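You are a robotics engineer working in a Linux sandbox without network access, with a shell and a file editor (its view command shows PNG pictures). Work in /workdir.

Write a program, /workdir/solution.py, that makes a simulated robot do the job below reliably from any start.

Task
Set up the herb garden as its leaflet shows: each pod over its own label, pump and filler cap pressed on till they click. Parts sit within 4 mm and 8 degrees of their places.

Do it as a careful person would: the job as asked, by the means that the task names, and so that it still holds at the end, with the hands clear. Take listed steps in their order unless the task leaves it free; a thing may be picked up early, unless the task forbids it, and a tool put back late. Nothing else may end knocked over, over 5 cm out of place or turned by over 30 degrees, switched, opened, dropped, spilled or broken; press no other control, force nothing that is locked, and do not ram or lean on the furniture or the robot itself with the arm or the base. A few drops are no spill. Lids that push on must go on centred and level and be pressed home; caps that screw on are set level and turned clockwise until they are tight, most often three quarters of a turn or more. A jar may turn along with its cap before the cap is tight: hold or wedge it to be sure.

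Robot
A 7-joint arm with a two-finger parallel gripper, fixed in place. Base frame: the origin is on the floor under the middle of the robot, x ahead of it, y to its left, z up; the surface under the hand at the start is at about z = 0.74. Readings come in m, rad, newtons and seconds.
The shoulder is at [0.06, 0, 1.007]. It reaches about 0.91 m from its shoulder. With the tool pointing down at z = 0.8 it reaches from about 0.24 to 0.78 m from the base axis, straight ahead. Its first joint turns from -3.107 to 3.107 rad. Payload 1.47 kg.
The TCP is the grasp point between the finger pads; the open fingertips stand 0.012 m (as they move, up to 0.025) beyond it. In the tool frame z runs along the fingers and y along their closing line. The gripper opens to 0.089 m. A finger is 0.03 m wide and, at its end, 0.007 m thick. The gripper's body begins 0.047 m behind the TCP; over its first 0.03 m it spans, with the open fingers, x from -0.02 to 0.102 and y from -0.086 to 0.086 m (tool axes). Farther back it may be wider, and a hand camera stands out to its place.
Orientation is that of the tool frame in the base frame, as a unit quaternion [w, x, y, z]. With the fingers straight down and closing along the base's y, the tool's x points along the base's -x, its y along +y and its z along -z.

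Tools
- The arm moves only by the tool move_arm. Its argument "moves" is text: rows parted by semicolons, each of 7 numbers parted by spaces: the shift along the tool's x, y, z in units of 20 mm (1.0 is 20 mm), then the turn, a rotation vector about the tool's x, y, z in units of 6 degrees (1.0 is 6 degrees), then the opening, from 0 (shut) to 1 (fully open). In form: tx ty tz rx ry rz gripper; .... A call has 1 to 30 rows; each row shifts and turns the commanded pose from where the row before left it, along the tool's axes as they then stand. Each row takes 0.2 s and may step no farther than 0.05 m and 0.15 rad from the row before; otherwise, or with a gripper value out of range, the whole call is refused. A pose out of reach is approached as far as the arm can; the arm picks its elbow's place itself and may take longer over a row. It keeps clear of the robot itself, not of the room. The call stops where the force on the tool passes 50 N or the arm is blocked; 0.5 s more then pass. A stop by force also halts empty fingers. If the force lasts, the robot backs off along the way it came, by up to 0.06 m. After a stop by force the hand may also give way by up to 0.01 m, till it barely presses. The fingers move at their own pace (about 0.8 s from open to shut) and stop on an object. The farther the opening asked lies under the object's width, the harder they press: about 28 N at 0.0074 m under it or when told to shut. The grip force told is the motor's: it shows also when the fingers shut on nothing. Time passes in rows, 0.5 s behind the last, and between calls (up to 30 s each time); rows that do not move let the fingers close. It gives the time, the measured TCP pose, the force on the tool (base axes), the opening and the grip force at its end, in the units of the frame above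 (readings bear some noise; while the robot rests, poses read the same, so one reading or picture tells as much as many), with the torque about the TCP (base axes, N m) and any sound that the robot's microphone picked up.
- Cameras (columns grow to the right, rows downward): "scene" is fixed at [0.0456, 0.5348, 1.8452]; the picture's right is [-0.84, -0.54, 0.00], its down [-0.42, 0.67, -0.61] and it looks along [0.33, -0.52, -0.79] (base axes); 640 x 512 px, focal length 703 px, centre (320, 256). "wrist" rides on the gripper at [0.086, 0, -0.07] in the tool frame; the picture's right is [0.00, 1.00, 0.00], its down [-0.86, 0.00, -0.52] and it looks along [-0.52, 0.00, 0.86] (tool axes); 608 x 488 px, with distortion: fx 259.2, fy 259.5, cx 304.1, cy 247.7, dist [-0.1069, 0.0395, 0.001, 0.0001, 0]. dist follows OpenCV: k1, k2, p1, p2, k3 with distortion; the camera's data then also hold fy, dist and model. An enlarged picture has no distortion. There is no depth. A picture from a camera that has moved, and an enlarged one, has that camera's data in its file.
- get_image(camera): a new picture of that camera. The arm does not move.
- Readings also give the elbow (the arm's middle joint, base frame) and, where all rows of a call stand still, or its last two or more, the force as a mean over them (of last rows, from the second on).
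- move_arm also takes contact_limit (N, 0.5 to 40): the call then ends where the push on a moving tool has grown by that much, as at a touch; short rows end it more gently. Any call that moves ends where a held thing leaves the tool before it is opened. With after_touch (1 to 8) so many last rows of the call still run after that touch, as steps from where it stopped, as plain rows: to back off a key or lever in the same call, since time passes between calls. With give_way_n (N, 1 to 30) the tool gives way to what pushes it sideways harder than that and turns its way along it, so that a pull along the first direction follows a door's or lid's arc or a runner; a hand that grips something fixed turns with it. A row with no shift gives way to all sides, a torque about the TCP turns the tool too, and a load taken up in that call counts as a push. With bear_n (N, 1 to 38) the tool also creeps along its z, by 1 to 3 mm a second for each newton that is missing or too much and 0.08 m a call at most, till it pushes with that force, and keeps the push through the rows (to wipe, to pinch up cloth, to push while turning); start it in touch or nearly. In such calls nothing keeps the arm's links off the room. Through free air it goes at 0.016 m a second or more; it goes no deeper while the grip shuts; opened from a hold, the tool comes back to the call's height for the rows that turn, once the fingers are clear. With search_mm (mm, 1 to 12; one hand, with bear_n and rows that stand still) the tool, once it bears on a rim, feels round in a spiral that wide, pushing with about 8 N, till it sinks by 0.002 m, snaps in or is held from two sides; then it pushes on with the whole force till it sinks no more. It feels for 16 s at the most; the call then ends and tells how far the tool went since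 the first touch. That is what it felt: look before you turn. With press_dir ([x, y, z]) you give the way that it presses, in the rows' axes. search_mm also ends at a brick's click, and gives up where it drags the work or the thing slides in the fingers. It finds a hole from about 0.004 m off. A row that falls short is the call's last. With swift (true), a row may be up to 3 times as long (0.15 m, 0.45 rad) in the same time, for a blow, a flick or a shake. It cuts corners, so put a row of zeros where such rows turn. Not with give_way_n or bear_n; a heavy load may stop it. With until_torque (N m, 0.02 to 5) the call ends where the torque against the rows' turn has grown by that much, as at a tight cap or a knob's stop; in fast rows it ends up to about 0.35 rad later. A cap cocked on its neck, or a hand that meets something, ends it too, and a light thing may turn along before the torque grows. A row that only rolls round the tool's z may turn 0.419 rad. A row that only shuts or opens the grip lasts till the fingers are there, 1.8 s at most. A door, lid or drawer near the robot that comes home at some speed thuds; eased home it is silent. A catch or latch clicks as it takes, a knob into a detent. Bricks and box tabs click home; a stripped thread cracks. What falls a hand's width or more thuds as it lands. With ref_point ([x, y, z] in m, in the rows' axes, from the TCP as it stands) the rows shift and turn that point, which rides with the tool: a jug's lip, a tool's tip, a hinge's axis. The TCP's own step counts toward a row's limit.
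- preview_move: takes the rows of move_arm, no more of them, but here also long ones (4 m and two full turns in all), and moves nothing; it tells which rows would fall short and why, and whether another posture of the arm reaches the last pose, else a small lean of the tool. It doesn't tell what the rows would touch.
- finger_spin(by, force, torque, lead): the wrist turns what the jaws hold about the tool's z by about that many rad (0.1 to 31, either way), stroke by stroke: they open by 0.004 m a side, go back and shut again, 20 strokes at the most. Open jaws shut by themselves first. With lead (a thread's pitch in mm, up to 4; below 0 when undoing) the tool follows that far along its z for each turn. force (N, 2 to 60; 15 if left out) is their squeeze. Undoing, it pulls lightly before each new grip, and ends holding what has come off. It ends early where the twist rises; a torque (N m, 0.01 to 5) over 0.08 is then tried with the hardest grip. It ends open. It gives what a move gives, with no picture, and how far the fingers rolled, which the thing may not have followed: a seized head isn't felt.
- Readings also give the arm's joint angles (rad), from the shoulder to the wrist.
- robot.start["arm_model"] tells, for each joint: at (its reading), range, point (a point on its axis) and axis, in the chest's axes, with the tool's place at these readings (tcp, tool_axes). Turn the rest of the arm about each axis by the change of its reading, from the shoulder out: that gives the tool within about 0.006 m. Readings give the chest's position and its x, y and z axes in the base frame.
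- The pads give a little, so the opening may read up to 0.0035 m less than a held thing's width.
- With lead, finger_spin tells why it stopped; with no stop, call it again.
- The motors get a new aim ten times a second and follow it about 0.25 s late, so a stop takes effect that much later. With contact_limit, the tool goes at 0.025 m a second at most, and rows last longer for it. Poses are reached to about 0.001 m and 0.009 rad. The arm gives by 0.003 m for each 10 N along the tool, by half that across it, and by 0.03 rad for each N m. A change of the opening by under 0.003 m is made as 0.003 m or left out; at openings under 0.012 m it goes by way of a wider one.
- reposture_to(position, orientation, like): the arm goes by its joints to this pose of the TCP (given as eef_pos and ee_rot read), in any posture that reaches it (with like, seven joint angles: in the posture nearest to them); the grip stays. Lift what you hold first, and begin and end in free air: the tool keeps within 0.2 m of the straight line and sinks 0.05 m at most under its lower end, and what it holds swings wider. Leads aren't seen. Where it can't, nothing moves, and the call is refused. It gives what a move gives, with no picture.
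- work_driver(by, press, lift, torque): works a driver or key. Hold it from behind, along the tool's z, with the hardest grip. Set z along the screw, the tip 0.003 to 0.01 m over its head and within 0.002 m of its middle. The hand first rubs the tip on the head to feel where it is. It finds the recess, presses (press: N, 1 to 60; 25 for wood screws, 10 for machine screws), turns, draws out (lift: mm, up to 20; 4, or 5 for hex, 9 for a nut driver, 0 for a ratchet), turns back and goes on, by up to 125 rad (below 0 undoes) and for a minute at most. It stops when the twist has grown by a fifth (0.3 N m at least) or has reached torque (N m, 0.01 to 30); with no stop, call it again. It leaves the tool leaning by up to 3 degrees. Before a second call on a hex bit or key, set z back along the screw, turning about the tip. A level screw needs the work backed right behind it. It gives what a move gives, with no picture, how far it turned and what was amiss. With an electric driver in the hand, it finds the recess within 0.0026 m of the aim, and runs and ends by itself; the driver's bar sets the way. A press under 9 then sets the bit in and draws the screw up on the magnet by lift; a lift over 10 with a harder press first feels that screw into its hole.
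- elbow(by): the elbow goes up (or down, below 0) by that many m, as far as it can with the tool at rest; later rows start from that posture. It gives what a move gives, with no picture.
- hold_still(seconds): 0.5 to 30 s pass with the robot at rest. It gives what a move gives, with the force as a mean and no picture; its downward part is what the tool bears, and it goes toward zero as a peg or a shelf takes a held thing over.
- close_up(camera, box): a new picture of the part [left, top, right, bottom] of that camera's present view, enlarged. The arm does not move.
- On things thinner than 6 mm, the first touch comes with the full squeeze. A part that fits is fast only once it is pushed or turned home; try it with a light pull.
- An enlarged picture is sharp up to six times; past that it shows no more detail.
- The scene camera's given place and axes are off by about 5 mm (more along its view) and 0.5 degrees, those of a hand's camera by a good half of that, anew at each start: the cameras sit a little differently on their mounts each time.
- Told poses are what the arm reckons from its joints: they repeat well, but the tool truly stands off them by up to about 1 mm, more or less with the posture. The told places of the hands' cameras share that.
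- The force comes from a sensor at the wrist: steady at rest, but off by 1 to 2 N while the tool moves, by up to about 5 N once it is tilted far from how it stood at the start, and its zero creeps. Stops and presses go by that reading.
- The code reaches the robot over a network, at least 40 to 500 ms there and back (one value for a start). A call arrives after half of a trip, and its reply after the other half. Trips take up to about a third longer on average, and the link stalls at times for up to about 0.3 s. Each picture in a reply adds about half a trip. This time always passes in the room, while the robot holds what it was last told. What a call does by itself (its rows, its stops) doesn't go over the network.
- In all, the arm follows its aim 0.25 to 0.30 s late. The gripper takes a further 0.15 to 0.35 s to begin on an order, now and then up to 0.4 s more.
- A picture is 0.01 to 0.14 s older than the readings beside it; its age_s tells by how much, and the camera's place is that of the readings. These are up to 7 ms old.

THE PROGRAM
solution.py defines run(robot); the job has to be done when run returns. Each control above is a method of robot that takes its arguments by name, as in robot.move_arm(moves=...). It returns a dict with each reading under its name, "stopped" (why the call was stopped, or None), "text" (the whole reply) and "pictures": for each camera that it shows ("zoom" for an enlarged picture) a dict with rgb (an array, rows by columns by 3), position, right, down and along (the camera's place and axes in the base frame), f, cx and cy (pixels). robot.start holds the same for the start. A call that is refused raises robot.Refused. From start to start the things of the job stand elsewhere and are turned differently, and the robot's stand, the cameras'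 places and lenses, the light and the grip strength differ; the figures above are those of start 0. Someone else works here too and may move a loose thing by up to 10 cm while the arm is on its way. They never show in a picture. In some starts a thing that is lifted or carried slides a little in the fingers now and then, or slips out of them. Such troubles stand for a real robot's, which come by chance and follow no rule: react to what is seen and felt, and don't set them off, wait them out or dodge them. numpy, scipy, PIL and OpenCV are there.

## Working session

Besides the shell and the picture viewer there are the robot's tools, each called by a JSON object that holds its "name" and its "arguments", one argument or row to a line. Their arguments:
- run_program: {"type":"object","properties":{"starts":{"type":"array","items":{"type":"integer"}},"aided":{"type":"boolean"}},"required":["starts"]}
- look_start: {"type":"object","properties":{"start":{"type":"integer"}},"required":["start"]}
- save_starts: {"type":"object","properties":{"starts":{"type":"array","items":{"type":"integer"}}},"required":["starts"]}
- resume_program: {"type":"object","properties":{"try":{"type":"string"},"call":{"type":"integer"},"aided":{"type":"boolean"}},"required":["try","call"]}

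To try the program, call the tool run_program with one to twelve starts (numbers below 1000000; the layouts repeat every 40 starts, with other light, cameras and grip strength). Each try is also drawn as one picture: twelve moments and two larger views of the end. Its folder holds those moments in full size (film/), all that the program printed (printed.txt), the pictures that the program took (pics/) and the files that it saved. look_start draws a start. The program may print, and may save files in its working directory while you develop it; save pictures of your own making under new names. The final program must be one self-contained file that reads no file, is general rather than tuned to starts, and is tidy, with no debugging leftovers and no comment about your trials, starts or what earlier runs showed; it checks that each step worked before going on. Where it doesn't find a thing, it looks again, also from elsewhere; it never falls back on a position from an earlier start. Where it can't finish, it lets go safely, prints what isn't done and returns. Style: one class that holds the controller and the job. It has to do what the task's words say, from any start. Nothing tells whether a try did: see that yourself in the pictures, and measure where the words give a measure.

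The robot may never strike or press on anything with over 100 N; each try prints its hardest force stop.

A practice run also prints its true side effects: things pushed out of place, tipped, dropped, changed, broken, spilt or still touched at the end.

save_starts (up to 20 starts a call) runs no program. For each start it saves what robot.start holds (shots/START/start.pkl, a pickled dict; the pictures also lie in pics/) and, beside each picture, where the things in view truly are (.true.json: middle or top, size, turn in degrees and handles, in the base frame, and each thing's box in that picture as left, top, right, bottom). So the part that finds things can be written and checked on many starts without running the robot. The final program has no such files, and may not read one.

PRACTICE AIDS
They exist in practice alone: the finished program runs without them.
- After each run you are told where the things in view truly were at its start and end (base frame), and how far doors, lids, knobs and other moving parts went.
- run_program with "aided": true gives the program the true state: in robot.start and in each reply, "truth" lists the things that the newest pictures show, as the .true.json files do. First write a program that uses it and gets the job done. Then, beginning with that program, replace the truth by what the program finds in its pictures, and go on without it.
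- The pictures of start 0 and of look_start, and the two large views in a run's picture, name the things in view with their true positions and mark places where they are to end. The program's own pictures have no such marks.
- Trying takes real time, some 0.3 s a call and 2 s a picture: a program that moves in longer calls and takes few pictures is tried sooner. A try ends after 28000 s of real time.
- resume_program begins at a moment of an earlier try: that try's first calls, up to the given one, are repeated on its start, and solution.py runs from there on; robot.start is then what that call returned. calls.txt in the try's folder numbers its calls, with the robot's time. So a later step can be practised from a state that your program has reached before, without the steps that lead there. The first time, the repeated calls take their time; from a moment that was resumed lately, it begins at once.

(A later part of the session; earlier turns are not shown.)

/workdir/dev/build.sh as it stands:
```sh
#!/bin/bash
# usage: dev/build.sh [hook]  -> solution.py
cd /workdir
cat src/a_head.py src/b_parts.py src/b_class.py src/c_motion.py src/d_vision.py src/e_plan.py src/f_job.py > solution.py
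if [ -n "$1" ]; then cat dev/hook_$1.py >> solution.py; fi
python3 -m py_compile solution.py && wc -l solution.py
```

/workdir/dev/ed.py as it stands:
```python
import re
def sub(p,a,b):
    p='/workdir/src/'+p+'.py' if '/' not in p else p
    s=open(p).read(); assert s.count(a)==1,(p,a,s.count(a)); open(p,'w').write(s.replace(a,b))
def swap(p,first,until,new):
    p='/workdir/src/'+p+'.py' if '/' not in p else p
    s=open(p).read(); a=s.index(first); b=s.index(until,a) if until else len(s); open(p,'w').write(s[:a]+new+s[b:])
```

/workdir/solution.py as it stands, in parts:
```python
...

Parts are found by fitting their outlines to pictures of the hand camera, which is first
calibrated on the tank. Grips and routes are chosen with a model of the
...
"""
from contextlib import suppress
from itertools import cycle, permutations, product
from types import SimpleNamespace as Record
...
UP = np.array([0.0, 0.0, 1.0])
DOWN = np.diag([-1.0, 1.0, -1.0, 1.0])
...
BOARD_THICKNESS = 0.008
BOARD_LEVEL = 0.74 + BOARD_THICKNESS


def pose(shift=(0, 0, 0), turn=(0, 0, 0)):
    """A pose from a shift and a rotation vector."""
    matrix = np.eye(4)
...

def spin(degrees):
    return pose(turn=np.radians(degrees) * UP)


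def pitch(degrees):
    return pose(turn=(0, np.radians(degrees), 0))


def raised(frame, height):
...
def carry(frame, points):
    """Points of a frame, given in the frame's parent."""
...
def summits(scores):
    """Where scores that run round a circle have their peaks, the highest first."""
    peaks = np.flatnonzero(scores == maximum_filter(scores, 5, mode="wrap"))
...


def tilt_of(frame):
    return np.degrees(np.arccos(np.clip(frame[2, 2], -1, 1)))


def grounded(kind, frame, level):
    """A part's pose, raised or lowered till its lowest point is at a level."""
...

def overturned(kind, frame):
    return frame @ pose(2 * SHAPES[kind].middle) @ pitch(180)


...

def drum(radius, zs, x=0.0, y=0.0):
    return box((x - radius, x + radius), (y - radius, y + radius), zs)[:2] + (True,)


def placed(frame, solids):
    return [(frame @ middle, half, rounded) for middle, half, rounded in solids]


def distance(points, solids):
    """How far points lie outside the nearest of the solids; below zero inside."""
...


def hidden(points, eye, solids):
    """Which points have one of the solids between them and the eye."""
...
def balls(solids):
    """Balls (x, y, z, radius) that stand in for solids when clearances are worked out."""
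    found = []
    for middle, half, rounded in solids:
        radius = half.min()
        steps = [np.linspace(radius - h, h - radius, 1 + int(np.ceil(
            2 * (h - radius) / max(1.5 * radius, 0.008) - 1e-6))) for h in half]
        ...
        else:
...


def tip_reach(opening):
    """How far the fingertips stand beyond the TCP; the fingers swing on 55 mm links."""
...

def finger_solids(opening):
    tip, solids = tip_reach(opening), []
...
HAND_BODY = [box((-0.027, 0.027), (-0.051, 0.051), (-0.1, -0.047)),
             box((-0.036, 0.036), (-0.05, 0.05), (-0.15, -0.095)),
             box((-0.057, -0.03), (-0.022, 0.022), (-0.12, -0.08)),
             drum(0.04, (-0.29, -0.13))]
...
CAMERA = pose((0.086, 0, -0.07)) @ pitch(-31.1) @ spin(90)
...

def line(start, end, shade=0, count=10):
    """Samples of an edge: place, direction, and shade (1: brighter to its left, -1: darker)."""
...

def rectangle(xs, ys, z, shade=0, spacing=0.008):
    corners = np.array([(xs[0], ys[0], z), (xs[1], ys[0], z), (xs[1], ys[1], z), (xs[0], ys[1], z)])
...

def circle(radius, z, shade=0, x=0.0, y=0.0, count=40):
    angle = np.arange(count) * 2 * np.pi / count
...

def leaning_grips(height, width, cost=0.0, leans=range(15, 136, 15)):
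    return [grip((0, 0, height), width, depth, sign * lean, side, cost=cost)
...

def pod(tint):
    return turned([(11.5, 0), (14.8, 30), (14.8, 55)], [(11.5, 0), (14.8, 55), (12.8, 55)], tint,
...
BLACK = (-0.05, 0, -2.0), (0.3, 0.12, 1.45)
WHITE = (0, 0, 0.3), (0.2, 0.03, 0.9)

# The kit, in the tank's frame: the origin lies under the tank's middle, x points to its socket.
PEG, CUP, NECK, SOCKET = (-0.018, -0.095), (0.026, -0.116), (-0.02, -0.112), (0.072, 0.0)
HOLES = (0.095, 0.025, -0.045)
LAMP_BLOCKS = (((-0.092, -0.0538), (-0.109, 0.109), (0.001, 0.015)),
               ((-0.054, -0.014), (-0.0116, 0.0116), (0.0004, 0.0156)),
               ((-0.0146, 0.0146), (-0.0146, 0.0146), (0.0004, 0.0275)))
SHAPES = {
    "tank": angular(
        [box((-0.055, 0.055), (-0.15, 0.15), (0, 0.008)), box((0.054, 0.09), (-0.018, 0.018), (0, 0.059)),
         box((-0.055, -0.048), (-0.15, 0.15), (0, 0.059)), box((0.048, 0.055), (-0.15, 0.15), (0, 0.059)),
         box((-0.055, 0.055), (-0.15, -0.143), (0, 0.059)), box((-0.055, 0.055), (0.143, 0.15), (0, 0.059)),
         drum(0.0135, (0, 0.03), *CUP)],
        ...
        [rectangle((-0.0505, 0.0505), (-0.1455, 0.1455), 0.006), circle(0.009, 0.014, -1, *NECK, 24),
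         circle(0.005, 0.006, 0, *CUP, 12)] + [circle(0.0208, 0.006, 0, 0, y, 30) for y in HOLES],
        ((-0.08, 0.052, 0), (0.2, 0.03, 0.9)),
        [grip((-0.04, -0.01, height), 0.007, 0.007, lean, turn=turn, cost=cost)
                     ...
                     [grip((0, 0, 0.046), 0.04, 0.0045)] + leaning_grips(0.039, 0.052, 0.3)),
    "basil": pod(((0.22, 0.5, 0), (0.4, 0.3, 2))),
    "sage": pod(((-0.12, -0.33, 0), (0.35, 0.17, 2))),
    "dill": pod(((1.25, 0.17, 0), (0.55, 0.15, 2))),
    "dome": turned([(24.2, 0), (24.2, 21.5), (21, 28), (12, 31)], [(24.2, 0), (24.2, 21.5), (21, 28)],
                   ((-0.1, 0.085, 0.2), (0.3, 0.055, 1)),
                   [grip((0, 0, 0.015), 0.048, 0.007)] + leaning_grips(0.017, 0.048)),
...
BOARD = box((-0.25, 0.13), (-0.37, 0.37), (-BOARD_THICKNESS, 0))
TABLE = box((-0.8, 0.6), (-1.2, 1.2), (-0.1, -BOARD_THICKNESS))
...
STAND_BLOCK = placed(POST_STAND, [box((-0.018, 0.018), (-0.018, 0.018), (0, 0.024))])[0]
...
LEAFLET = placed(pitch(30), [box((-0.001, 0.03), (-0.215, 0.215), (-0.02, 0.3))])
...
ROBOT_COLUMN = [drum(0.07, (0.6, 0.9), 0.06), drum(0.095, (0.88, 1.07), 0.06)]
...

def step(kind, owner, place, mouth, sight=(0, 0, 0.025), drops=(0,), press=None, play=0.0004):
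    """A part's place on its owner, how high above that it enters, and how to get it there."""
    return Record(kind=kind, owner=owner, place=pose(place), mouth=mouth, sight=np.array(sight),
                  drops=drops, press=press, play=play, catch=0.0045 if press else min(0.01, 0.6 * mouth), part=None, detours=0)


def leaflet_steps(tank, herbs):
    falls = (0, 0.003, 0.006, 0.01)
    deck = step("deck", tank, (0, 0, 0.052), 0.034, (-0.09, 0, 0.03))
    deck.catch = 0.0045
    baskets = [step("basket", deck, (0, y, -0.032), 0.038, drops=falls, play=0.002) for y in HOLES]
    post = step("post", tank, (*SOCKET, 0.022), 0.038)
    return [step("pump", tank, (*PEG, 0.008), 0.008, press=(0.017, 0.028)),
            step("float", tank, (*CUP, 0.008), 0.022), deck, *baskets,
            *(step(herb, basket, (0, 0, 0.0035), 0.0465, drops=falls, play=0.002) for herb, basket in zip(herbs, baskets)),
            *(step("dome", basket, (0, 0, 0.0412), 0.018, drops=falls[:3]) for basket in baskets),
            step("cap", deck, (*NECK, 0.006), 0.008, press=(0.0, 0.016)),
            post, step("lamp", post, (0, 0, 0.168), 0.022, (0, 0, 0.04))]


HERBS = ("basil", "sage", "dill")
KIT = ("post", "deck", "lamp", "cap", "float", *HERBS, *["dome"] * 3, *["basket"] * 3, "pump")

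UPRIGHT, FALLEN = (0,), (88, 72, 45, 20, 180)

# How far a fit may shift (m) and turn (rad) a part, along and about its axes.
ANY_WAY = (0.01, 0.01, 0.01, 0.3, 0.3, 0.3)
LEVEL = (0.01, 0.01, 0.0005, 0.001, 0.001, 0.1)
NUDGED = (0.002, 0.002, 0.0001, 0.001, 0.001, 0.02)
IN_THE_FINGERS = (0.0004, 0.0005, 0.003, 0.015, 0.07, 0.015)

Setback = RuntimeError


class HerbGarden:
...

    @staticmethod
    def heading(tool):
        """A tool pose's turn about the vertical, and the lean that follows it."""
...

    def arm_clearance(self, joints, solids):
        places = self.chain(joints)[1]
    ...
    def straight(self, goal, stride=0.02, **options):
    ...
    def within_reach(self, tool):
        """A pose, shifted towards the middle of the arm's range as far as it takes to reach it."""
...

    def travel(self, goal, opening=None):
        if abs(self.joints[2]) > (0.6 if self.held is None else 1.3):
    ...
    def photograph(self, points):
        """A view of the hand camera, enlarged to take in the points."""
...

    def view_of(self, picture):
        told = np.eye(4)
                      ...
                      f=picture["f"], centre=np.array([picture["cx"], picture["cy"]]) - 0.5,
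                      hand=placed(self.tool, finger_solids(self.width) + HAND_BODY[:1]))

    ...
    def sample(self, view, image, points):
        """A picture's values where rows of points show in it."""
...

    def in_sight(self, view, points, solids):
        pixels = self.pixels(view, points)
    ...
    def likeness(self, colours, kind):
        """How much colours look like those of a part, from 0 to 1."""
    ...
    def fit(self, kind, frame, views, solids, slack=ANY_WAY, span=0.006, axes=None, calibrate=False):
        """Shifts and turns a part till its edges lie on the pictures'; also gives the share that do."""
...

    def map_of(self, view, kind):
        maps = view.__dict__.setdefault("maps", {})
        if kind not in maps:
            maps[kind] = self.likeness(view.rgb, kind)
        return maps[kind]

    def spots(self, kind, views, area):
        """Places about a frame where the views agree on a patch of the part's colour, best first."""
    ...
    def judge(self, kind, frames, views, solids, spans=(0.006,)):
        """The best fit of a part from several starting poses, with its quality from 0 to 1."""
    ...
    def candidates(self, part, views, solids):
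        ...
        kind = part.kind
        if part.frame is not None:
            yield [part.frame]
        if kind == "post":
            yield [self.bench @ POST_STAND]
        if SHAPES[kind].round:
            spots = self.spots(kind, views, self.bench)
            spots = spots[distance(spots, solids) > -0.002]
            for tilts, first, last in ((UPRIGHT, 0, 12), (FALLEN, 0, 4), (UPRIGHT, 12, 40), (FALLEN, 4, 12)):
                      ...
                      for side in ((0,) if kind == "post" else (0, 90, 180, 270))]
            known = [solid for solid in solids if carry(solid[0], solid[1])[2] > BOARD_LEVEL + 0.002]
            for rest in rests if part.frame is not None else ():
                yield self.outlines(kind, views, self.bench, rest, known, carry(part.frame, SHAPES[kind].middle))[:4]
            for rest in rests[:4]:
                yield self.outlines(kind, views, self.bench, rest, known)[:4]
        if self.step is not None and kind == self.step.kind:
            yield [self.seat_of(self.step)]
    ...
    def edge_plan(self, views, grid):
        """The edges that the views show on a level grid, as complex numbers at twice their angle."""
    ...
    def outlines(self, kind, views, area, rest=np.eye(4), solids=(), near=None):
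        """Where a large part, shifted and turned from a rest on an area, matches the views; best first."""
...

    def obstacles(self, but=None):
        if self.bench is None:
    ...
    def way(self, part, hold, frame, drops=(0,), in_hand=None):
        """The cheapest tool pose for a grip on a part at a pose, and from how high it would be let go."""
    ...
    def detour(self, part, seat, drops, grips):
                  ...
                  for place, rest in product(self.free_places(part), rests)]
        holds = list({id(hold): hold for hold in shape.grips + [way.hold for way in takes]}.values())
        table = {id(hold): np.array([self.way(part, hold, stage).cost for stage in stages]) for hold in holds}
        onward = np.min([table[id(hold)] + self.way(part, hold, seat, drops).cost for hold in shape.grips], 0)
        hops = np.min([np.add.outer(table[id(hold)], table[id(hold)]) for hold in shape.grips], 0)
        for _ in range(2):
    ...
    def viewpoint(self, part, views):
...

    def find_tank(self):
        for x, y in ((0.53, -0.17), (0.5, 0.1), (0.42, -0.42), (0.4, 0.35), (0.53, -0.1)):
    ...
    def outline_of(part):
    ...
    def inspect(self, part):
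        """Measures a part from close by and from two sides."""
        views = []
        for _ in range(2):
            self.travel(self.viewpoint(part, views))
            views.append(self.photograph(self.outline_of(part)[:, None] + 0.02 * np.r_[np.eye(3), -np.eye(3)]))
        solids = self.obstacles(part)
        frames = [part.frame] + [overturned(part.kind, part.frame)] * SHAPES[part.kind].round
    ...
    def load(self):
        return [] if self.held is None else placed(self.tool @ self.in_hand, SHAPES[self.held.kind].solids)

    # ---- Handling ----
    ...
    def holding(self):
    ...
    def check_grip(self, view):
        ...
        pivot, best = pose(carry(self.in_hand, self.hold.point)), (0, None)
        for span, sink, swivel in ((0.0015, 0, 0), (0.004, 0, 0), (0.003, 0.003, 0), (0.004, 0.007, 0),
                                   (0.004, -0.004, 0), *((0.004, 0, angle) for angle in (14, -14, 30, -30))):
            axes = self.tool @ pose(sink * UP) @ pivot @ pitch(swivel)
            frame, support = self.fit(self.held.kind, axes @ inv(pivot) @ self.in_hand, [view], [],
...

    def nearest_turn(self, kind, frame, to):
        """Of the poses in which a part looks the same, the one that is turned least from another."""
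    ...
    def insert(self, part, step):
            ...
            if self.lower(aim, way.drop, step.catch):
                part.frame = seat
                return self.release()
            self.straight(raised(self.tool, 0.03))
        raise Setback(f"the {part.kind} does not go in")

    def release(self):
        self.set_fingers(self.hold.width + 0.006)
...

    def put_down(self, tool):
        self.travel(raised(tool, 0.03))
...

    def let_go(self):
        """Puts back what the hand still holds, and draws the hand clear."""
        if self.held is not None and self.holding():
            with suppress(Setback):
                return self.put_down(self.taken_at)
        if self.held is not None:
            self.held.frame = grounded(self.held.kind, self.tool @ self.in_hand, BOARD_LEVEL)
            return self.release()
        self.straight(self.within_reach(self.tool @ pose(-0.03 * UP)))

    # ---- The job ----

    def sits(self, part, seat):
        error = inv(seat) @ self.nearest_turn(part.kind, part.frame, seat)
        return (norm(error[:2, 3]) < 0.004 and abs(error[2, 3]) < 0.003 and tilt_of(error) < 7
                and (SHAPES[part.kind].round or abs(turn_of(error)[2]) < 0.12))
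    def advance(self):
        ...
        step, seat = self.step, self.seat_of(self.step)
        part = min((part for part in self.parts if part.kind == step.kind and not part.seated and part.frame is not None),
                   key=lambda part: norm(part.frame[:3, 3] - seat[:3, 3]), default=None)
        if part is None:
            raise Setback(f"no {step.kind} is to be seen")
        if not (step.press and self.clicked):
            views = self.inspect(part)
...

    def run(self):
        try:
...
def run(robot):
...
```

```bash
cd /workdir; grep -B2 -A2 "owner s 0.0 " runs/02[45]_*/log.txt | cut -c6-150 | grep -v "find " | head -70; sed -n 95,118p src/b_parts.py
```

```text
024_start0/log.txt-  took s 0.86 w 0.0239 27.4 call 375
024_start0/log.txt-  grip s 0.53 e[ 0.  -0.7 -0.2] t1.8/2 yaw-0.0 vs plan [-1.  -0.4  0.2] [-0.3 -1.8  0. ]
024_start0/log.txt:  owner s 0.0 e[-0.6  0.7 -0.1] t0.1/0 yaw0.1
024_start0/log.txt-  down to 0.2 F [-0.7  0.3  0.1]
024_start0/log.txt-  inspect lamp ['q0.73 s0.73'] e[-0.9  0.9  0.6] t3.0/3 yaw0.2 call 385

024_start11/log.txt-  took s 0.87 w 0.04 22.6 call 397
024_start11/log.txt-  grip s 0.29 e[0.2 0.5 0.1] t4.9/5 yaw0.4 vs plan [-0.3  0.5  2.8] [-0.6 -5.  -0.4]
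024_start11/log.txt:  owner s 0.0 e[-1.7 -0.4 -1.2] t0.1/0 yaw0.1
024_start11/log.txt-  down to 0.1 F [ 0.  -0.4  1.2]
024_start11/log.txt-  inspect lamp ['q0.82 s0.82'] e[-1.1 -0.4  0. ] t4.3/3 yaw0.0 call 407

024_start14/log.txt-  down to -0.0 F [-0.5  0.3  0.3]
024_start14/log.txt-  inspect lamp ['q0.91 s0.91'] e[ 0.  -1.  -0.3] t0.8/3 yaw-0.0 call 465
024_start14/log.txt:  owner s 0.0 e[1.3 0.1 0.4] t0.0/1 yaw0.1
024_start14/log.txt-end call 466 1442s

024_start16/log.txt-  down to 0.2 F [-0.1  0.2  0.4]
024_start16/log.txt-  inspect lamp ['q0.89 s0.89'] e[-0.7  0.3  0.9] t2.5/3 yaw0.1 call 507
024_start16/log.txt:  owner s 0.0 e[ 1.   0.4 -0.2] t0.1/1 yaw0.2
024_start16/log.txt-end call 508 1569s

024_start18/log.txt-  took s 0.92 w 0.0308 16.7 call 305
024_start18/log.txt-  grip s 0.71 e[0.1 0.3 0.1] t1.0/1 vs plan [-0.8  0.3  0.8] [-0.  -0.7 -0. ]
024_start18/log.txt:  owner s 0.0 e[-0.2 -0.8 -0.1] t0.1/0 yaw0.2
024_start18/log.txt-  down to 7.1 F [-0.1 -0.1  0.8]
024_start18/log.txt-  down to 7.2 F [-0.4  0.   0.7]
024_start18/log.txt-  grip s 0.72 e[-0.5  0.3  0.6] t0.3/0 vs plan [-0.8  0.1  0.9] [-0.  -1.2 -0. ]
024_start18/log.txt:  owner s 0.0 e[-0.2 -0.8 -0.1] t0.1/0 yaw0.2
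024_start18/log.txt-  down to 6.9 F [0.  0.1 0.3]
024_start18/log.txt-  down to 6.7 F [-0.2  0.1  0.5]
024_start18/log.txt-  grip s 0.74 e[-0.4 -0.2 -0.3] t1.2/1 vs plan [-0.8  0.3  0.9] [-0.1 -2.2 -0. ]
024_start18/log.txt:  owner s 0.0 e[-0.2 -0.8 -0.1] t0.1/0 yaw0.2
024_start18/log.txt-  down to 6.8 F [-0.1 -0.1  0.1]
024_start18/log.txt-  down to 6.7 F [0.1 0.2 0.7]
024_start18/log.txt-  grip s 0.76 e[-1.3  0.3  0.4] t0.9/1 vs plan [-0.8  0.6  1.3] [-0.  -3.2 -0. ]
024_start18/log.txt:  owner s 0.0 e[-0.2  0.2 -0.1] t0.1/0 yaw0.2
024_start18/log.txt-  down to 6.4 F [-0.3  0.   0.8]
024_start18/log.txt-  down to 6.2 F [-0.2 -0.1  0.7]
024_start18/log.txt-  grip s 0.88 e[-0.5 -0.2  0.1] t3.0/1 vs plan [-0.8  0.3  1.1] [-0.1 -0.1 -0.1]
024_start18/log.txt:  owner s 0.0 e[-0.2 -0.8 -0.1] t0.1/0 yaw0.2
024_start18/log.txt-  down to 6.7 F [-0.3 -0.1  0.1]
024_start18/log.txt-  down to 1.0 F [-0.2 -0.1  1.2]

024_start19/log.txt-  down to 0.2 F [0.  0.1 0.4]
024_start19/log.txt-  inspect lamp ['q0.94 s0.94'] e[-0.3  0.5 -0.3] t2.6/3 yaw-0.0 call 410
024_start19/log.txt:  owner s 0.0 e[ 0.9  0.8 -0.2] t0.1/1 yaw-0.1
024_start19/log.txt-end call 411 1371s

024_start6/log.txt-  took s 0.82 w 0.0403 22.9 call 587
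024_start6/log.txt-  grip s 0.31 e[0.  0.2 0.2] t0.1/1 yaw-0.5 vs plan [-0.2  0.2  1.3] [ 0.3 -0.   0.2]
024_start6/log.txt:  owner s 0.0 e[-0.3 -0.1  0. ] t0.0/0 yaw-0.1
024_start6/log.txt-  down to -0.2 F [-0.2  0.3  0.5]
024_start6/log.txt-  inspect lamp ['q0.70 s0.70'] e[-0.5 -0.8  0.3] t2.0/3 yaw0.1 call 601

024_start9/log.txt-  down to -0.4 F [1.2 0.2 1.2]
024_start9/log.txt-  inspect lamp ['q0.94 s0.94'] e[-0.6  1.6 -2.2] t1.6/3 yaw0.1 call 446
024_start9/log.txt:  owner s 0.0 e[ 0.8  0.6 -1.1] t0.1/1 yaw0.3
024_start9/log.txt-end call 447 1626s

025_start43/log.txt-  took s 0.93 w 0.0241 21.7 call 551
025_start43/log.txt-  grip s 0.61 e[-0.3  0.7 -0.1] t0.8/0 yaw-0.4 vs plan [-0.4 -0.   0.4] [ 0.4 -0.7 -0. ]
025_start43/log.txt:  owner s 0.0 e[ 0.   0.5 -0.2] t0.1/0 yaw0.1
025_start43/log.txt-  down to 0.6 F [0.4 0.9 0.1]
025_start43/log.txt-  elbow [ 0.13  0.45 -0.7   1.4   0.29  1.4   2.57] -> [-0.38  0.43 -0.03  0.7   0.02  2.02  2.74] call 563

025_start52/log.txt-  took s 0.97 w 0.0516 18.3 call 368
025_start52/log.txt-  grip s 0.97 e[ 0.1 -0.3  0.5] t0.7/1 vs plan [-0.1 -0.2  0.7] [0.1 0.5 0.1]
025_start52/log.txt:  owner s 0.0 e[ 1.1  0.6 -0.3] t0.0/0 yaw0.3
025_start52/log.txt-  down to 9.8 F [-0.1 -0.1 -0.2]
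        [grip((-0.04, -0.01, height), 0.007, 0.007, lean, turn=turn, cost=cost)
         for height, cost in ((0.017, 0), (0.021, 0.6)) for turn in (90, 270)
         for lean in (0, 15, -15, 30, -30)], twist=0.7),
    "lamp": angular(
        [box(*sides) for sides in LAMP_BLOCKS],
        [rectangle(xs, ys, z, spacing=min(0.008, ys[1] / 4)) for xs, ys, zs in LAMP_BLOCKS[::2] for z in zs]
        + [line((-0.053, y, z), (-0.015, y, z)) for y, z in product(*LAMP_BLOCKS[1][1:])], WHITE,
        [grip(point, width, 0.005, lean, side, turn + flip, cost)
         for point, width, turn, cost in (((-0.034, 0, 0.0085), 0.024, 0, 0), ((0, 0, 0.021), 0.029, 0, 3),
                                          *(((-0.073, y, 0.0095), 0.039, 90, 35 * abs(y))
                                            for y in (0.032, -0.032, 0.065, -0.065, 0.09, -0.09)))
         for flip in (0, 180)
         for lean, side in ((0, 0), *((sign * lean, sign * side) for sign in (1, -1) for lean, side in
                                      ((10, 0.002), (18, 0.011), (30, 0.011), (45, 0.012), (60, 0.012))))]),
    "post": angular(
        [box((-0.009, 0.009), (-0.009, 0.009), (0.001, 0.188))],
        [rectangle((-half, half), (-half, half), z, spacing=0.0015)
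         for half, z in ((0.009, 0.001), (0.009, 0.188), (0.0075, 0.19))]
        + [line((x, y, 0), (x, y, 0.19), count=16) for x, y in product((-0.009, 0.009), repeat=2)],
        ((0.05, 0, 0), (0.25, 0.04, 0.9)),
        [grip((0, 0, 0.175), 0.018, 0.015)] + leaning_grips(0.17, 0.018), range(0, 360, 90)),
    "pump": turned([(15, 0.4), (15, 26), (13, 28), (4, 28), (4, 36)], [(15, 0.4), (15, 26), (13, 28), (4, 36)], BLACK,
                   [grip((0, 0, 0.02), 0.03, 0.008)] + leaning_grips(0.02, 0.03)),
    "float": turned([(8.8, 0), (9.8, 2), (9.8, 26), (3, 31), (3, 74.5), (0.9, 78)],
```

```bash
cd /workdir; cp -r src /workdir/dev/src_before_tidy; dev/build.sh; python3 - <<'E'
import re,collections,ast
s=open('solution.py').read()
c=collections.Counter(re.findall(r'[A-Za-z_]\w*',s))
t=ast.parse(s)
names={n.name for n in ast.walk(t) if isinstance(n,(ast.FunctionDef,ast.ClassDef))}|{n.id for n in ast.walk(t) if isinstance(n,ast.Name) and isinstance(n.ctx,ast.Store)}|{a.asname or a.name for n in ast.walk(t) if isinstance(n,(ast.Import,ast.ImportFrom)) for a in n.names}|{n.attr for n in ast.walk(t) if isinstance(n,ast.Attribute) and isinstance(n.ctx,ast.Store)}
print([n for n in names if c[n]<2])
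print([n.name for n in ast.walk(t) if isinstance(n,ast.FunctionDef) and not ast.get_docstring(n)])
L=s.split('\n'); print([sum(len(l)>k for l in L) for k in (100,105,110,120)])
for i,l in enumerate(L):
    if len(l)>108: print(i+1,l)
E
python3 -m pyflakes solution.py; python3 -m pycodestyle --version
```

```text
1308 solution.py
['__init__']
['spin', 'pitch', 'raised', 'turn_of', 'unit', 'wrap', 'tilt_of', 'overturned', 'drum', 'placed', 'finger_solids', 'rectangle', 'circle', 'leaning_grips', 'pod', 'leaflet_steps', 'run', '__init__', 'arm_clearance', 'straight', 'set_fingers', 'travel', 'view_of', 'pixels', 'in_sight', 'map_of', 'obstacles', 'find_tank', 'outline_of', 'load', 'holding', 'release', 'put_down', 'sits', 'run']
[118, 65, 27, 7]
335     "pump": turned([(15, 0.4), (15, 26), (13, 28), (4, 28), (4, 36)], [(15, 0.4), (15, 26), (13, 28), (4, 36)], BLACK,
338                     [(8.8, 0), (9.8, 2), (9.8, 26), (3, 74.5), (0.9, 78)], ((1.05, -0.55, 0), (0.55, 0.3, 2)),
350     "cap": turned([(16, 0), (16, 14), (14, 16)], [(12.5, 0), (16, 0), (16, 14), (14, 16)], ((-0.85, 0.16, 0), (0.45, 0.17, 2)),
370                   drops=drops, press=press, play=play, catch=0.0045 if press else min(0.01, 0.6 * mouth), part=None, detours=0)
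381             *(step(herb, basket, (0, 0, 0.0035), 0.0465, drops=falls, play=0.002) for herb, basket in zip(herbs, baskets)),
604         size, local = np.array(lens["rgb"].shape[1::-1]), carry(inv(self.tool @ CAMERA), points).reshape(-1, 3)
609         reply = self.robot.close_up(camera="wrist", box=[int(side) for side in (*middle - half, *middle + half)])
672         colours = np.mean([self.sample(view, view.rgb, across + (along * pixel[:, None] * directions)[:, None])
692         stiffness = 1 / np.r_[slack, np.repeat([0.003, 0.006] if calibrate else 1e-7, 6 // (1 + calibrate))] ** 2
721                 total += sign * self.sample(view, self.map_of(view, kind), places + sign * depth * inward).sum(1) / 2
754             frames = [grounded(kind, pose(spot) @ spin(yaw) @ pitch(tilt) @ pose(-SHAPES[kind].middle), ground)
757             found += [pose(shifts[scores[peak].argmax()]) @ frames[peak] for peak in summits(scores.max(1))[:2]]
777             quality = support * 0.8 ** sum(kind == other and norm(carry(frame, shape.middle) - place) < 0.6 * shape.radius
796             for tilts, first, last in ((UPRIGHT, 0, 12), (FALLEN, 0, 4), (UPRIGHT, 12, 40), (FALLEN, 4, 12)):
806                 yield self.outlines(kind, views, self.bench, rest, known, carry(part.frame, SHAPES[kind].middle))[:4]
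846         spectra = [fft2(np.complex64(self.edge_plan(views, level) * weights * (distance(level, solids) > 0.003)))
863         """Finds how the camera sits on the hand from views of the tank, the first two from opposite sides."""
880                 scores[hole] += [self.sample(view, self.map_of(view, herb), patch[None]).sum() for herb in HERBS]
905         solids = ROBOT_COLUMN + placed(self.bench, [BOARD, TABLE, STAND_BLOCK] + placed(self.leaflet, LEAFLET))
961         others = [solid for solid in self.obstacles(part) if carry(solid[0], solid[1])[2] > BOARD_LEVEL + 0.002]
979         table = {id(hold): np.array([self.way(part, hold, stage).cost for stage in stages]) for hold in holds}
980         onward = np.min([table[id(hold)] + self.way(part, hold, seat, drops).cost for hold in shape.grips], 0)
1001         tools = np.array([pose(middle) @ spin(yaw) @ pitch(lean) @ DOWN @ pose((-0.02, 0, -shape.radius - back))
1002                           for yaw, lean, back in product(range(0, 360, 30), (0, 20, -20, 40, -40), (0.06, 0.13))])
1007         costs += [5 * hidden(edges, eye, solids + placed(tool, fingers)).mean() for tool, eye in zip(tools, eyes)]
1083             views.append(self.photograph(self.outline_of(part)[:, None] + 0.02 * np.r_[np.eye(3), -np.eye(3)]))
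1090             found = max(found, self.judge(part.kind, frames, views, solids), key=lambda option: option.quality)
1101             frame, support = self.fit(owner.kind, owner.frame, views, self.obstacles(owner) + self.load(), NUDGED, 0.004)
1128         for pinch in (0.004, 0.008, 0.012, 0.016) if hold.rough else (0.004 if SHAPES[part.kind].round else 0.008,):
1147                                    (0.004, -0.004, 0), *((0.004, 0, angle) for angle in (14, -14, 30, -30))):
1161         return max((frame @ spin(turn) for turn in SHAPES[kind].turns), key=lambda option: np.trace(option.T[:3, :3] @ to[:3, :3]))
1164         """Lowers the held part; if it sticks, twists it to and fro under a light push. Tells if it went in."""
1251         part = min((part for part in self.parts if part.kind == step.kind and not part.seated and part.frame is not None),
python3.13: No module named pyflakes
python3.13: No module named pycodestyle
```

```bash
cd /workdir; python3 - <<'E'
exec(open('dev/ed.py').read())
def doc(f,head,text):
    ind=' '*(len(head)-len(head.lstrip())+4); sub(f,head+'\n',head+'\n'+ind+'"""'+text+'"""\n')
swap('a_head','Parts are found','"""\nfrom contextlib','''Parts are found by fitting their outlines to pictures of the hand camera, which is first calibrated on
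the tank. Grips and routes are chosen with a model of the hand, the arm and the bench. Each part is
measured before it is taken, again in the fingers, and once more in its place; after a setback the
robot looks over the bench and tries anew. Poses are 4 x 4 matrices; lengths are in metres.
''')
sub('a_head','BOARD_LEVEL = 0.74 + BOARD_THICKNESS\n','BOARD_LEVEL = 0.74 + BOARD_THICKNESS\n\n\n# ---- Poses and solids ----\n')
doc('a_head','def spin(degrees):','A turn about z.')
doc('a_head','def pitch(degrees):','A turn about y.')
doc('a_head','def tilt_of(frame):',"The angle of a frame's z from the vertical, in degrees.")
doc('a_head','def overturned(kind, frame):',"A part's pose turned end over end about its middle.")
doc('a_head','def drum(radius, zs, x=0.0, y=0.0):','An upright round solid.')
doc('a_head','def placed(frame, solids):',"Solids of a frame, given in the frame's parent.")
doc('a_head','def finger_solids(opening):','The pads, their backs and the links of both fingers, in the tool frame.')
sub('a_head','def tip_reach(opening):','# ---- The hand ----\n\ndef tip_reach(opening):')
sub('a_head','def line(start','# ---- The kit ----\n\ndef line(start')
sub('a_head','''"""Where scores''','''"""Where scores''')
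doc('a_head','def rectangle(xs, ys, z, shade=0, spacing=0.008):','Edge samples of a level rectangle.')
doc('a_head','def circle(radius, z, shade=0, x=0.0, y=0.0, count=40):','Edge samples of a level circle.')
doc('b_parts','def leaning_grips(height, width, cost=0.0, leans=range(15, 136, 15)):',"Grips across a part's axis at a height, with the hand leaning either way.")
doc('b_parts','def pod(tint):','A seed pod; the herbs differ in colour alone.')
sub('b_parts','''[(15, 0.4), (15, 26), (13, 28), (4, 28), (4, 36)], [(15, 0.4), (15, 26), (13, 28), (4, 36)], BLACK,
''','''[(15, 0.4), (15, 26), (13, 28), (4, 28), (4, 36)],
                   [(15, 0.4), (15, 26), (13, 28), (4, 36)], BLACK,
''')
sub('b_parts','(0.9, 78)], ((1.05, -0.55, 0), (0.55, 0.3, 2)),','(0.9, 78)], RED,')
sub('b_parts','((-0.85, 0.16, 0), (0.45, 0.17, 2)),','BLUE,')
sub('b_parts','pod(((0.22, 0.5, 0), (0.4, 0.3, 2)))','pod(GREEN)')
sub('b_parts','pod(((-0.12, -0.33, 0), (0.35, 0.17, 2)))','pod(PURPLE)')
sub('b_parts','pod(((1.25, 0.17, 0), (0.55, 0.15, 2)))','pod(YELLOW)')
sub('b_parts','''(21, 28)],
                   ((-0.1, 0.085, 0.2), (0.3, 0.055, 1)),''','''(21, 28)],
                   PALE_GREEN,''')
sub('b_parts','''for y in HOLES],
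        ((-0.08, 0.052, 0), (0.2, 0.03, 0.9)),''','''for y in HOLES],
        GREY_GREEN,''')
sub('b_parts','''repeat=2)],
        ((0.05, 0, 0), (0.25, 0.04, 0.9)),''','''repeat=2)], OFF_WHITE,''')
sub('b_parts','''WHITE = (0, 0, 0.3), (0.2, 0.03, 0.9)
''','''WHITE = (0, 0, 0.3), (0.2, 0.03, 0.9)
OFF_WHITE = (0.05, 0, 0), (0.25, 0.04, 0.9)
GREY_GREEN = (-0.08, 0.052, 0), (0.2, 0.03, 0.9)
PALE_GREEN = (-0.1, 0.085, 0.2), (0.3, 0.055, 1)
GREEN = (0.22, 0.5, 0), (0.4, 0.3, 2)
PURPLE = (-0.12, -0.33, 0), (0.35, 0.17, 2)
YELLOW = (1.25, 0.17, 0), (0.55, 0.15, 2)
RED = (1.05, -0.55, 0), (0.55, 0.3, 2)
BLUE = (-0.85, 0.16, 0), (0.45, 0.17, 2)
''')
sub('b_parts','# The kit, in the tank\'s frame','# Places in the tank\'s frame')
sub('b_parts','}\nBOARD = ','}\n\n# What the hand keeps clear of: the bench in the tank\'s frame, then two solids in the base frame.\nBOARD = ')
swap('b_parts','\n\n\ndef step(kind','HERBS = ','''

def step(kind, owner, place, mouth, sight=(0, 0, 0.025), drops=(0,), press=None, play=0.0004):
    """A step of the leaflet.

    place: where the part goes on its owner; mouth: how high above that it enters; sight: where it is
    held for a look before that; drops: from how high it may be let go; play: the sideways error allowed;
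    press: the opening and the height for pressing it home; catch: within what height it counts as in.
    """
    return Record(kind=kind, owner=owner, place=pose(place), mouth=mouth, sight=np.array(sight),
                  drops=drops, press=press, play=play, catch=0.0045 if press else min(0.01, 0.6 * mouth),
                  part=None, detours=0)


def leaflet_steps(tank, herbs):
    """All the steps in the leaflet's order, given the herbs in the order of the holes."""
    falls = (0, 0.003, 0.006, 0.01)
    deck = step("deck", tank, (0, 0, 0.052), 0.034, (-0.09, 0, 0.03))
    deck.catch = 0.0045
    baskets = [step("basket", deck, (0, y, -0.032), 0.038, drops=falls, play=0.002) for y in HOLES]
    post = step("post", tank, (*SOCKET, 0.022), 0.038)
    return [step("pump", tank, (*PEG, 0.008), 0.008, press=(0.017, 0.028)),
            step("float", tank, (*CUP, 0.008), 0.022),
            deck,
            *baskets,
            *(step(herb, basket, (0, 0, 0.0035), 0.0465, drops=falls, play=0.002)
              for herb, basket in zip(herbs, baskets)),
            *(step("dome", basket, (0, 0, 0.0412), 0.018, drops=falls[:3]) for basket in baskets),
            step("cap", deck, (*NECK, 0.006), 0.008, press=(0.0, 0.016)),
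            post,
            step("lamp", post, (0, 0, 0.168), 0.022, (0, 0, 0.04))]


''')
sub('b_parts','\nUPRIGHT, FALLEN','\n# Tilts, in degrees, at which round parts are looked for.\nUPRIGHT, FALLEN')
sub('b_parts','\nSetback = RuntimeError','\n# Raised where something did not go as planned and the robot has to look again.\nSetback = RuntimeError')
doc('c_motion','    def arm_clearance(self, joints, solids):','The gap between the forearm and the solids, for rows of joint angles.')
doc('c_motion','    def travel(self, goal, opening=None):','Takes the tool to a pose through free air.')
# vision
sub('d_vision','''        size, local = np.array(lens["rgb"].shape[1::-1]), carry(inv(self.tool @ CAMERA), points).reshape(-1, 3)
''','''        size = np.array(lens["rgb"].shape[1::-1])
        local = carry(inv(self.tool @ CAMERA), points).reshape(-1, 3)
''')
sub('d_vision','''        reply = self.robot.close_up(camera="wrist", box=[int(side) for side in (*middle - half, *middle + half)])
        return self.view_of(reply["pictures"]["zoom"])
''','''        sides = [int(side) for side in (*middle - half, *middle + half)]
        return self.view_of(self.robot.close_up(camera="wrist", box=sides)["pictures"]["zoom"])
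''')
doc('d_vision','    def view_of(self, picture):',"A picture with its camera's data and the solids of the hand that show in it.")
sub('d_vision','''                      hand=placed(self.tool, finger_solids(self.width) + HAND_BODY[:1]))''','''                      hand=placed(self.tool, finger_solids(self.width) + HAND_BODY[:1]), maps={})''')
swap('d_vision','    def map_of(self','    def spots','''    def map_of(self, view, kind):
        """How much each pixel of a view looks like a part."""
        if kind not in view.maps:
            view.maps[kind] = self.likeness(view.rgb, kind)
        return view.maps[kind]

''')
doc('d_vision','    def in_sight(self, view, points, solids):','Which points lie in a view and are hidden neither by the solids nor by the hand.')
sub('d_vision','''        colours = np.mean([self.sample(view, view.rgb, across + (along * pixel[:, None] * directions)[:, None])
                           for along in (-2, 0, 2)], 0)
''','''        along = (pixel[:, None] * directions)[:, None]
        colours = np.mean([self.sample(view, view.rgb, across + count * along) for count in (-2, 0, 2)], 0)
''')
sub('d_vision','''        stiffness = 1 / np.r_[slack, np.repeat([0.003, 0.006] if calibrate else 1e-7, 6 // (1 + calibrate))] ** 2
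''','''        camera_slack = np.repeat((0.003, 0.006) if calibrate else (1e-7, 1e-7), 3)
        stiffness = 1 / np.r_[slack, camera_slack] ** 2
''')
sub('d_vision','''                total += sign * self.sample(view, self.map_of(view, kind), places + sign * depth * inward).sum(1) / 2
''','''                like = self.sample(view, self.map_of(view, kind), places + sign * depth * inward)
                total += sign * like.sum(1) / 2
''')
sub('d_vision','''        found = []
        for tilt in tilts:
            frames = [grounded(kind, pose(spot) @ spin(yaw) @ pitch(tilt) @ pose(-SHAPES[kind].middle), ground)
''','''        found, centred = [], pose(-SHAPES[kind].middle)
        for tilt in tilts:
            frames = [grounded(kind, pose(spot) @ spin(yaw) @ pitch(tilt) @ centred, ground)
''')
sub('d_vision','''            found += [pose(shifts[scores[peak].argmax()]) @ frames[peak] for peak in summits(scores.max(1))[:2]]
''','''            found += [pose(shifts[scores[peak].argmax()]) @ frames[peak]
                      for peak in summits(scores.max(1))[:2]]
''')
sub('d_vision','''            quality = support * 0.8 ** sum(kind == other and norm(carry(frame, shape.middle) - place) < 0.6 * shape.radius
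                                           for other, place in self.false_finds)
''','''            letdowns = sum(other == kind and norm(carry(frame, shape.middle) - place) < 0.6 * shape.radius
                           for other, place in self.false_finds)
            quality = support * 0.8 ** letdowns
''')
sub('d_vision','''            for tilts, first, last in ((UPRIGHT, 0, 12), (FALLEN, 0, 4), (UPRIGHT, 12, 40), (FALLEN, 4, 12)):
                for spot in spots[first:last]:
''','''            for tilts, batch in ((UPRIGHT, spots[:12]), (FALLEN, spots[:4]),
                                 (UPRIGHT, spots[12:40]), (FALLEN, spots[4:12])):
                for spot in batch:
''')
sub('d_vision','''            known = [solid for solid in solids if carry(solid[0], solid[1])[2] > BOARD_LEVEL + 0.002]
            for rest in rests if part.frame is not None else ():
                yield self.outlines(kind, views, self.bench, rest, known, carry(part.frame, SHAPES[kind].middle))[:4]
            for rest in rests[:4]:
                yield self.outlines(kind, views, self.bench, rest, known)[:4]
''','''            if part.frame is not None:
                last_seen = carry(part.frame, SHAPES[kind].middle)
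                for rest in rests:
                    yield self.outlines(kind, views, self.bench, rest, above_board(solids), last_seen)[:4]
            for rest in rests[:4]:
                yield self.outlines(kind, views, self.bench, rest, above_board(solids))[:4]
''')
sub('a_head','def distance(points, solids):','''def above_board(solids):
    return [solid for solid in solids if carry(solid[0], solid[1])[2] > BOARD_LEVEL + 0.002]


def distance(points, solids):''')
sub('d_vision','''        spectra = [fft2(np.complex64(self.edge_plan(views, level) * weights * (distance(level, solids) > 0.003)))
                   for level in levels]
''','''        plans = [self.edge_plan(views, level) * (distance(level, solids) > 0.003) for level in levels]
        spectra = [fft2(np.complex64(plan * weights)) for plan in plans]
''')
sub('d_vision','"""Finds how the camera sits on the hand from views of the tank, the first two from opposite sides."""','"""Finds how the camera sits on the hand from views of the tank; the first two face each other."""')
sub('d_vision','''                scores[hole] += [self.sample(view, self.map_of(view, herb), patch[None]).sum() for herb in HERBS]
''','''                scores[hole] += [self.sample(view, self.map_of(view, herb), patch[None]).sum()
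                                 for herb in HERBS]
''')
# planning
doc('e_plan','    def obstacles(self, but=None):',"All that is known to be in the hand's way, but for one part and what is held.")
sub('e_plan','''        solids = ROBOT_COLUMN + placed(self.bench, [BOARD, TABLE, STAND_BLOCK] + placed(self.leaflet, LEAFLET))
''','''        fixed = [BOARD, TABLE, STAND_BLOCK] + placed(self.leaflet, LEAFLET)
        solids = ROBOT_COLUMN + placed(self.bench, fixed)
''')
sub('e_plan','''        others = [solid for solid in self.obstacles(part) if carry(solid[0], solid[1])[2] > BOARD_LEVEL + 0.002]
        merit = (np.minimum(distance(places + 0.01 * UP, others), 0.12)''','''        merit = (np.minimum(distance(places + 0.01 * UP, above_board(self.obstacles(part))), 0.12)''')
sub('e_plan','''        holds = list({id(hold): hold for hold in shape.grips + [way.hold for way in takes]}.values())
        table = {id(hold): np.array([self.way(part, hold, stage).cost for stage in stages]) for hold in holds}
        onward = np.min([table[id(hold)] + self.way(part, hold, seat, drops).cost for hold in shape.grips], 0)
''','''        holds = {id(hold): hold for hold in shape.grips + [way.hold for way in takes]}
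        table = {key: np.array([self.way(part, hold, stage).cost for stage in stages])
                 for key, hold in holds.items()}
        onward = np.min([table[id(hold)] + self.way(part, hold, seat, drops).cost
                         for hold in shape.grips], 0)
''')
sub('e_plan','''        tools = np.array([pose(middle) @ spin(yaw) @ pitch(lean) @ DOWN @ pose((-0.02, 0, -shape.radius - back))
                          for yaw, lean, back in product(range(0, 360, 30), (0, 20, -20, 40, -40), (0.06, 0.13))])
''','''        options = product(range(0, 360, 30), (0, 20, -20, 40, -40), shape.radius + np.array([0.06, 0.13]))
        tools = np.array([pose(middle) @ spin(yaw) @ pitch(lean) @ DOWN @ pose((-0.02, 0, -back))
                          for yaw, lean, back in options])
''')
sub('e_plan','''        costs += [5 * hidden(edges, eye, solids + placed(tool, fingers)).mean() for tool, eye in zip(tools, eyes)]
''','''        costs += [5 * hidden(edges, eye, solids + placed(tool, fingers)).mean()
                  for tool, eye in zip(tools, eyes)]
''')
# job
doc('f_job','    def find_tank(self):','Looks down on one stretch of the table after another till the tank shows.')
sub('f_job','''        views = []
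        for _ in range(2):
            self.travel(self.viewpoint(part, views))
            views.append(self.photograph(self.outline_of(part)[:, None] + 0.02 * np.r_[np.eye(3), -np.eye(3)]))
''','''        views, margins = [], 0.02 * np.r_[np.eye(3), -np.eye(3)]
        for _ in range(2):
            self.travel(self.viewpoint(part, views))
            views.append(self.photograph(self.outline_of(part)[:, None] + margins))
''')
sub('f_job','''            found = max(found, self.judge(part.kind, frames, views, solids), key=lambda option: option.quality)
''','''            found = max(found, self.judge(part.kind, frames, views, solids), key=lambda fit: fit.quality)
''')
sub('f_job','''            frame, support = self.fit(owner.kind, owner.frame, views, self.obstacles(owner) + self.load(), NUDGED, 0.004)
''','''            solids = self.obstacles(owner) + self.load()
            frame, support = self.fit(owner.kind, owner.frame, views, solids, NUDGED, 0.004)
''')
sub('f_job','''        return [] if self.held is None else placed(self.tool @ self.in_hand, SHAPES[self.held.kind].solids)
''','''        """The solids of what the hand holds."""
        return [] if self.held is None else placed(self.tool @ self.in_hand, SHAPES[self.held.kind].solids)
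''')
sub('f_job','''        for pinch in (0.004, 0.008, 0.012, 0.016) if hold.rough else (0.004 if SHAPES[part.kind].round else 0.008,):
''','''        pinches = (0.004,) if SHAPES[part.kind].round else (0.008,)
        for pinch in (0.004, 0.008, 0.012, 0.016) if hold.rough else pinches:
''')
sub('f_job','''        for span, sink, swivel in ((0.0015, 0, 0), (0.004, 0, 0), (0.003, 0.003, 0), (0.004, 0.007, 0),
                                   (0.004, -0.004, 0), *((0.004, 0, angle) for angle in (14, -14, 30, -30))):
''','''        guesses = [(0.0015, 0, 0), (0.004, 0, 0), (0.003, 0.003, 0), (0.004, 0.007, 0), (0.004, -0.004, 0)]
        for span, sink, swivel in guesses + [(0.004, 0, angle) for angle in (14, -14, 30, -30)]:
''')
sub('f_job','''    def nearest_turn(self, kind, frame, to):''','''    @staticmethod
    def nearest_turn(kind, frame, to):''')
sub('f_job','''SHAPES[kind].turns), key=lambda option: np.trace(option.T[:3, :3] @ to[:3, :3]))''','''SHAPES[kind].turns),
                   key=lambda option: np.trace(option.T[:3, :3] @ to[:3, :3]))''')
sub('f_job','"""Lowers the held part; if it sticks, twists it to and fro under a light push. Tells if it went in."""','"""Lowers the held part, twisting it under a light push if it sticks; tells if it went in."""')
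doc('f_job','    def release(self):','Opens the fingers a little and draws them back.')
doc('f_job','    def put_down(self, tool):','Leaves the held part on what lies under a tool pose.')
doc('f_job','    def sits(self, part, seat):','Whether a part, as last measured, is in its seat.')
sub('f_job','''        part = min((part for part in self.parts if part.kind == step.kind and not part.seated and part.frame is not None),
                   key=lambda part: norm(part.frame[:3, 3] - seat[:3, 3]), default=None)
        if part is None:
            raise Setback(f"no {step.kind} is to be seen")
''','''        loose = [part for part in self.parts
                 if part.kind == step.kind and not part.seated and part.frame is not None]
        if not loose:
            raise Setback(f"no {step.kind} is to be seen")
        part = min(loose, key=lambda part: norm(part.frame[:3, 3] - seat[:3, 3]))
''')
swap('f_job','    def let_go(self):','    # ---- The job','''    def let_go(self):
        """Puts back what the hand still holds, or else sets it down on the spot, and draws clear."""
        if self.held is None:
            self.straight(self.within_reach(self.tool @ pose(-0.03 * UP)))
            return
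        if self.holding():
            with suppress(Setback):
                self.put_down(self.taken_at)
                return
        if self.holding():
            self.straight(raised(self.tool, BOARD_LEVEL - self.tool[2, 3]), 0.005, contact_limit=4)
        self.held.frame = grounded(self.held.kind, self.tool @ self.in_hand, BOARD_LEVEL)
        self.release()

''')
sub('f_job','''                part.frame = seat
                return self.release()
''','''                part.frame = seat
                self.release()
                return
''')
doc('f_job','    def run(self):','Does the whole job, or as much of it as can be done in order.')
E
dev/build.sh; awk 'length>110{print FILENAME": "FNR": "$0}' src/*.py; grep -n -B3 -A3 '^$' solution.py | awk '/^[0-9]+-$|^[0-9]+:$/{c++; if(c>2)print "blank",$0; next}{c=0}'; sed -n '/^UNEXPLORED/,/^def step/p' solution.py; tail -25 solution.py
```

```text
1348 solution.py
src/d_vision.py: 7:         size, local = np.array(lens["rgb"].shape[1::-1]), carry(inv(self.tool @ CAMERA), points).reshape(-1, 3)
src/d_vision.py: 12:         reply = self.robot.close_up(camera="wrist", box=[int(side) for side in (*middle - half, *middle + half)])
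src/d_vision.py: 75:         colours = np.mean([self.sample(view, view.rgb, across + (along * pixel[:, None] * directions)[:, None])
src/d_vision.py: 95:         stiffness = 1 / np.r_[slack, np.repeat([0.003, 0.006] if calibrate else 1e-7, 6 // (1 + calibrate))] ** 2
src/d_vision.py: 124:                 total += sign * self.sample(view, self.map_of(view, kind), places + sign * depth * inward).sum(1) / 2
src/d_vision.py: 157:             frames = [grounded(kind, pose(spot) @ spin(yaw) @ pitch(tilt) @ pose(-SHAPES[kind].middle), ground)
src/d_vision.py: 160:             found += [pose(shifts[scores[peak].argmax()]) @ frames[peak] for peak in summits(scores.max(1))[:2]]
src/d_vision.py: 180:             quality = support * 0.8 ** sum(kind == other and norm(carry(frame, shape.middle) - place) < 0.6 * shape.radius
src/d_vision.py: 209:                 yield self.outlines(kind, views, self.bench, rest, known, carry(part.frame, SHAPES[kind].middle))[:4]
src/d_vision.py: 249:         spectra = [fft2(np.complex64(self.edge_plan(views, level) * weights * (distance(level, solids) > 0.003)))
src/d_vision.py: 283:                 scores[hole] += [self.sample(view, self.map_of(view, herb), patch[None]).sum() for herb in HERBS]
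src/e_plan.py: 7:         solids = ROBOT_COLUMN + placed(self.bench, [BOARD, TABLE, STAND_BLOCK] + placed(self.leaflet, LEAFLET))
src/e_plan.py: 63:         others = [solid for solid in self.obstacles(part) if carry(solid[0], solid[1])[2] > BOARD_LEVEL + 0.002]
src/e_plan.py: 103:         tools = np.array([pose(middle) @ spin(yaw) @ pitch(lean) @ DOWN @ pose((-0.02, 0, -shape.radius - back))
src/e_plan.py: 104:                           for yaw, lean, back in product(range(0, 360, 30), (0, 20, -20, 40, -40), (0.06, 0.13))])
src/e_plan.py: 109:         costs += [5 * hidden(edges, eye, solids + placed(tool, fingers)).mean() for tool, eye in zip(tools, eyes)]
src/f_job.py: 70:             views.append(self.photograph(self.outline_of(part)[:, None] + 0.02 * np.r_[np.eye(3), -np.eye(3)]))
src/f_job.py: 77:             found = max(found, self.judge(part.kind, frames, views, solids), key=lambda option: option.quality)
src/f_job.py: 88:             frame, support = self.fit(owner.kind, owner.frame, views, self.obstacles(owner) + self.load(), NUDGED, 0.004)
src/f_job.py: 115:         for pinch in (0.004, 0.008, 0.012, 0.016) if hold.rough else (0.004 if SHAPES[part.kind].round else 0.008,):
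src/f_job.py: 148:         return max((frame @ spin(turn) for turn in SHAPES[kind].turns), key=lambda option: np.trace(option.T[:3, :3] @ to[:3, :3]))
src/f_job.py: 151:         """Lowers the held part; if it sticks, twists it to and fro under a light push. Tells if it went in."""
src/f_job.py: 238:         part = min((part for part in self.parts if part.kind == step.kind and not part.seated and part.frame is not None),
UNEXPLORED = box((0.15, 1), (-1, 1), (0.6, 0.96))


def step(kind, owner, place, mouth, sight=(0, 0, 0.025), drops=(0,), press=None, play=0.0004):
                    self.survey(self.sweep())
                trouble = None
                if action():
                    return
            except (Setback, self.robot.Refused) as error:
                trouble = error
                print(f"Looking again: {trouble}.")
        raise Setback(trouble or "a part does not stay in its place")

    def run(self):
        try:
            self.persist(self.get_bearings, 4)
            for self.step in self.steps:
                self.clicked = False
                self.persist(self.advance, 16)
            print("The herb garden is set up.")
        except Setback as trouble:
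            left = [part.kind for part in self.parts if not part.seated]
            print(f"Stopped: {trouble}. Not in place: {', '.join(left)}.")
            self.let_go()
        self.straight(self.within_reach(raised(self.tool, 0.05)))


def run(robot):
    HerbGarden(robot).run()Traceback (most recent call last):
  File "<stdin>", line 89, in <module>
  File "<string>", line 4, in sub
AssertionError: ('/workdir/src/b_parts.py', '\nSetback = RuntimeError', 0)
```

```bash
cd /workdir; ls -t /tmp/bash_jobs.$UID/ | head -3; for d in $(ls -t /tmp/bash_jobs.$UID/ | head -3); do ls /tmp/bash_jobs.$UID/$d; done; grep -l "camera_slack" -r /tmp/bash_jobs.$UID/ 2>/dev/null
```

```text
3a45264dec30
96537e2181b0
pid
stderr
stdout
waiter
pid
rc
stderr
stdout
waiter
```

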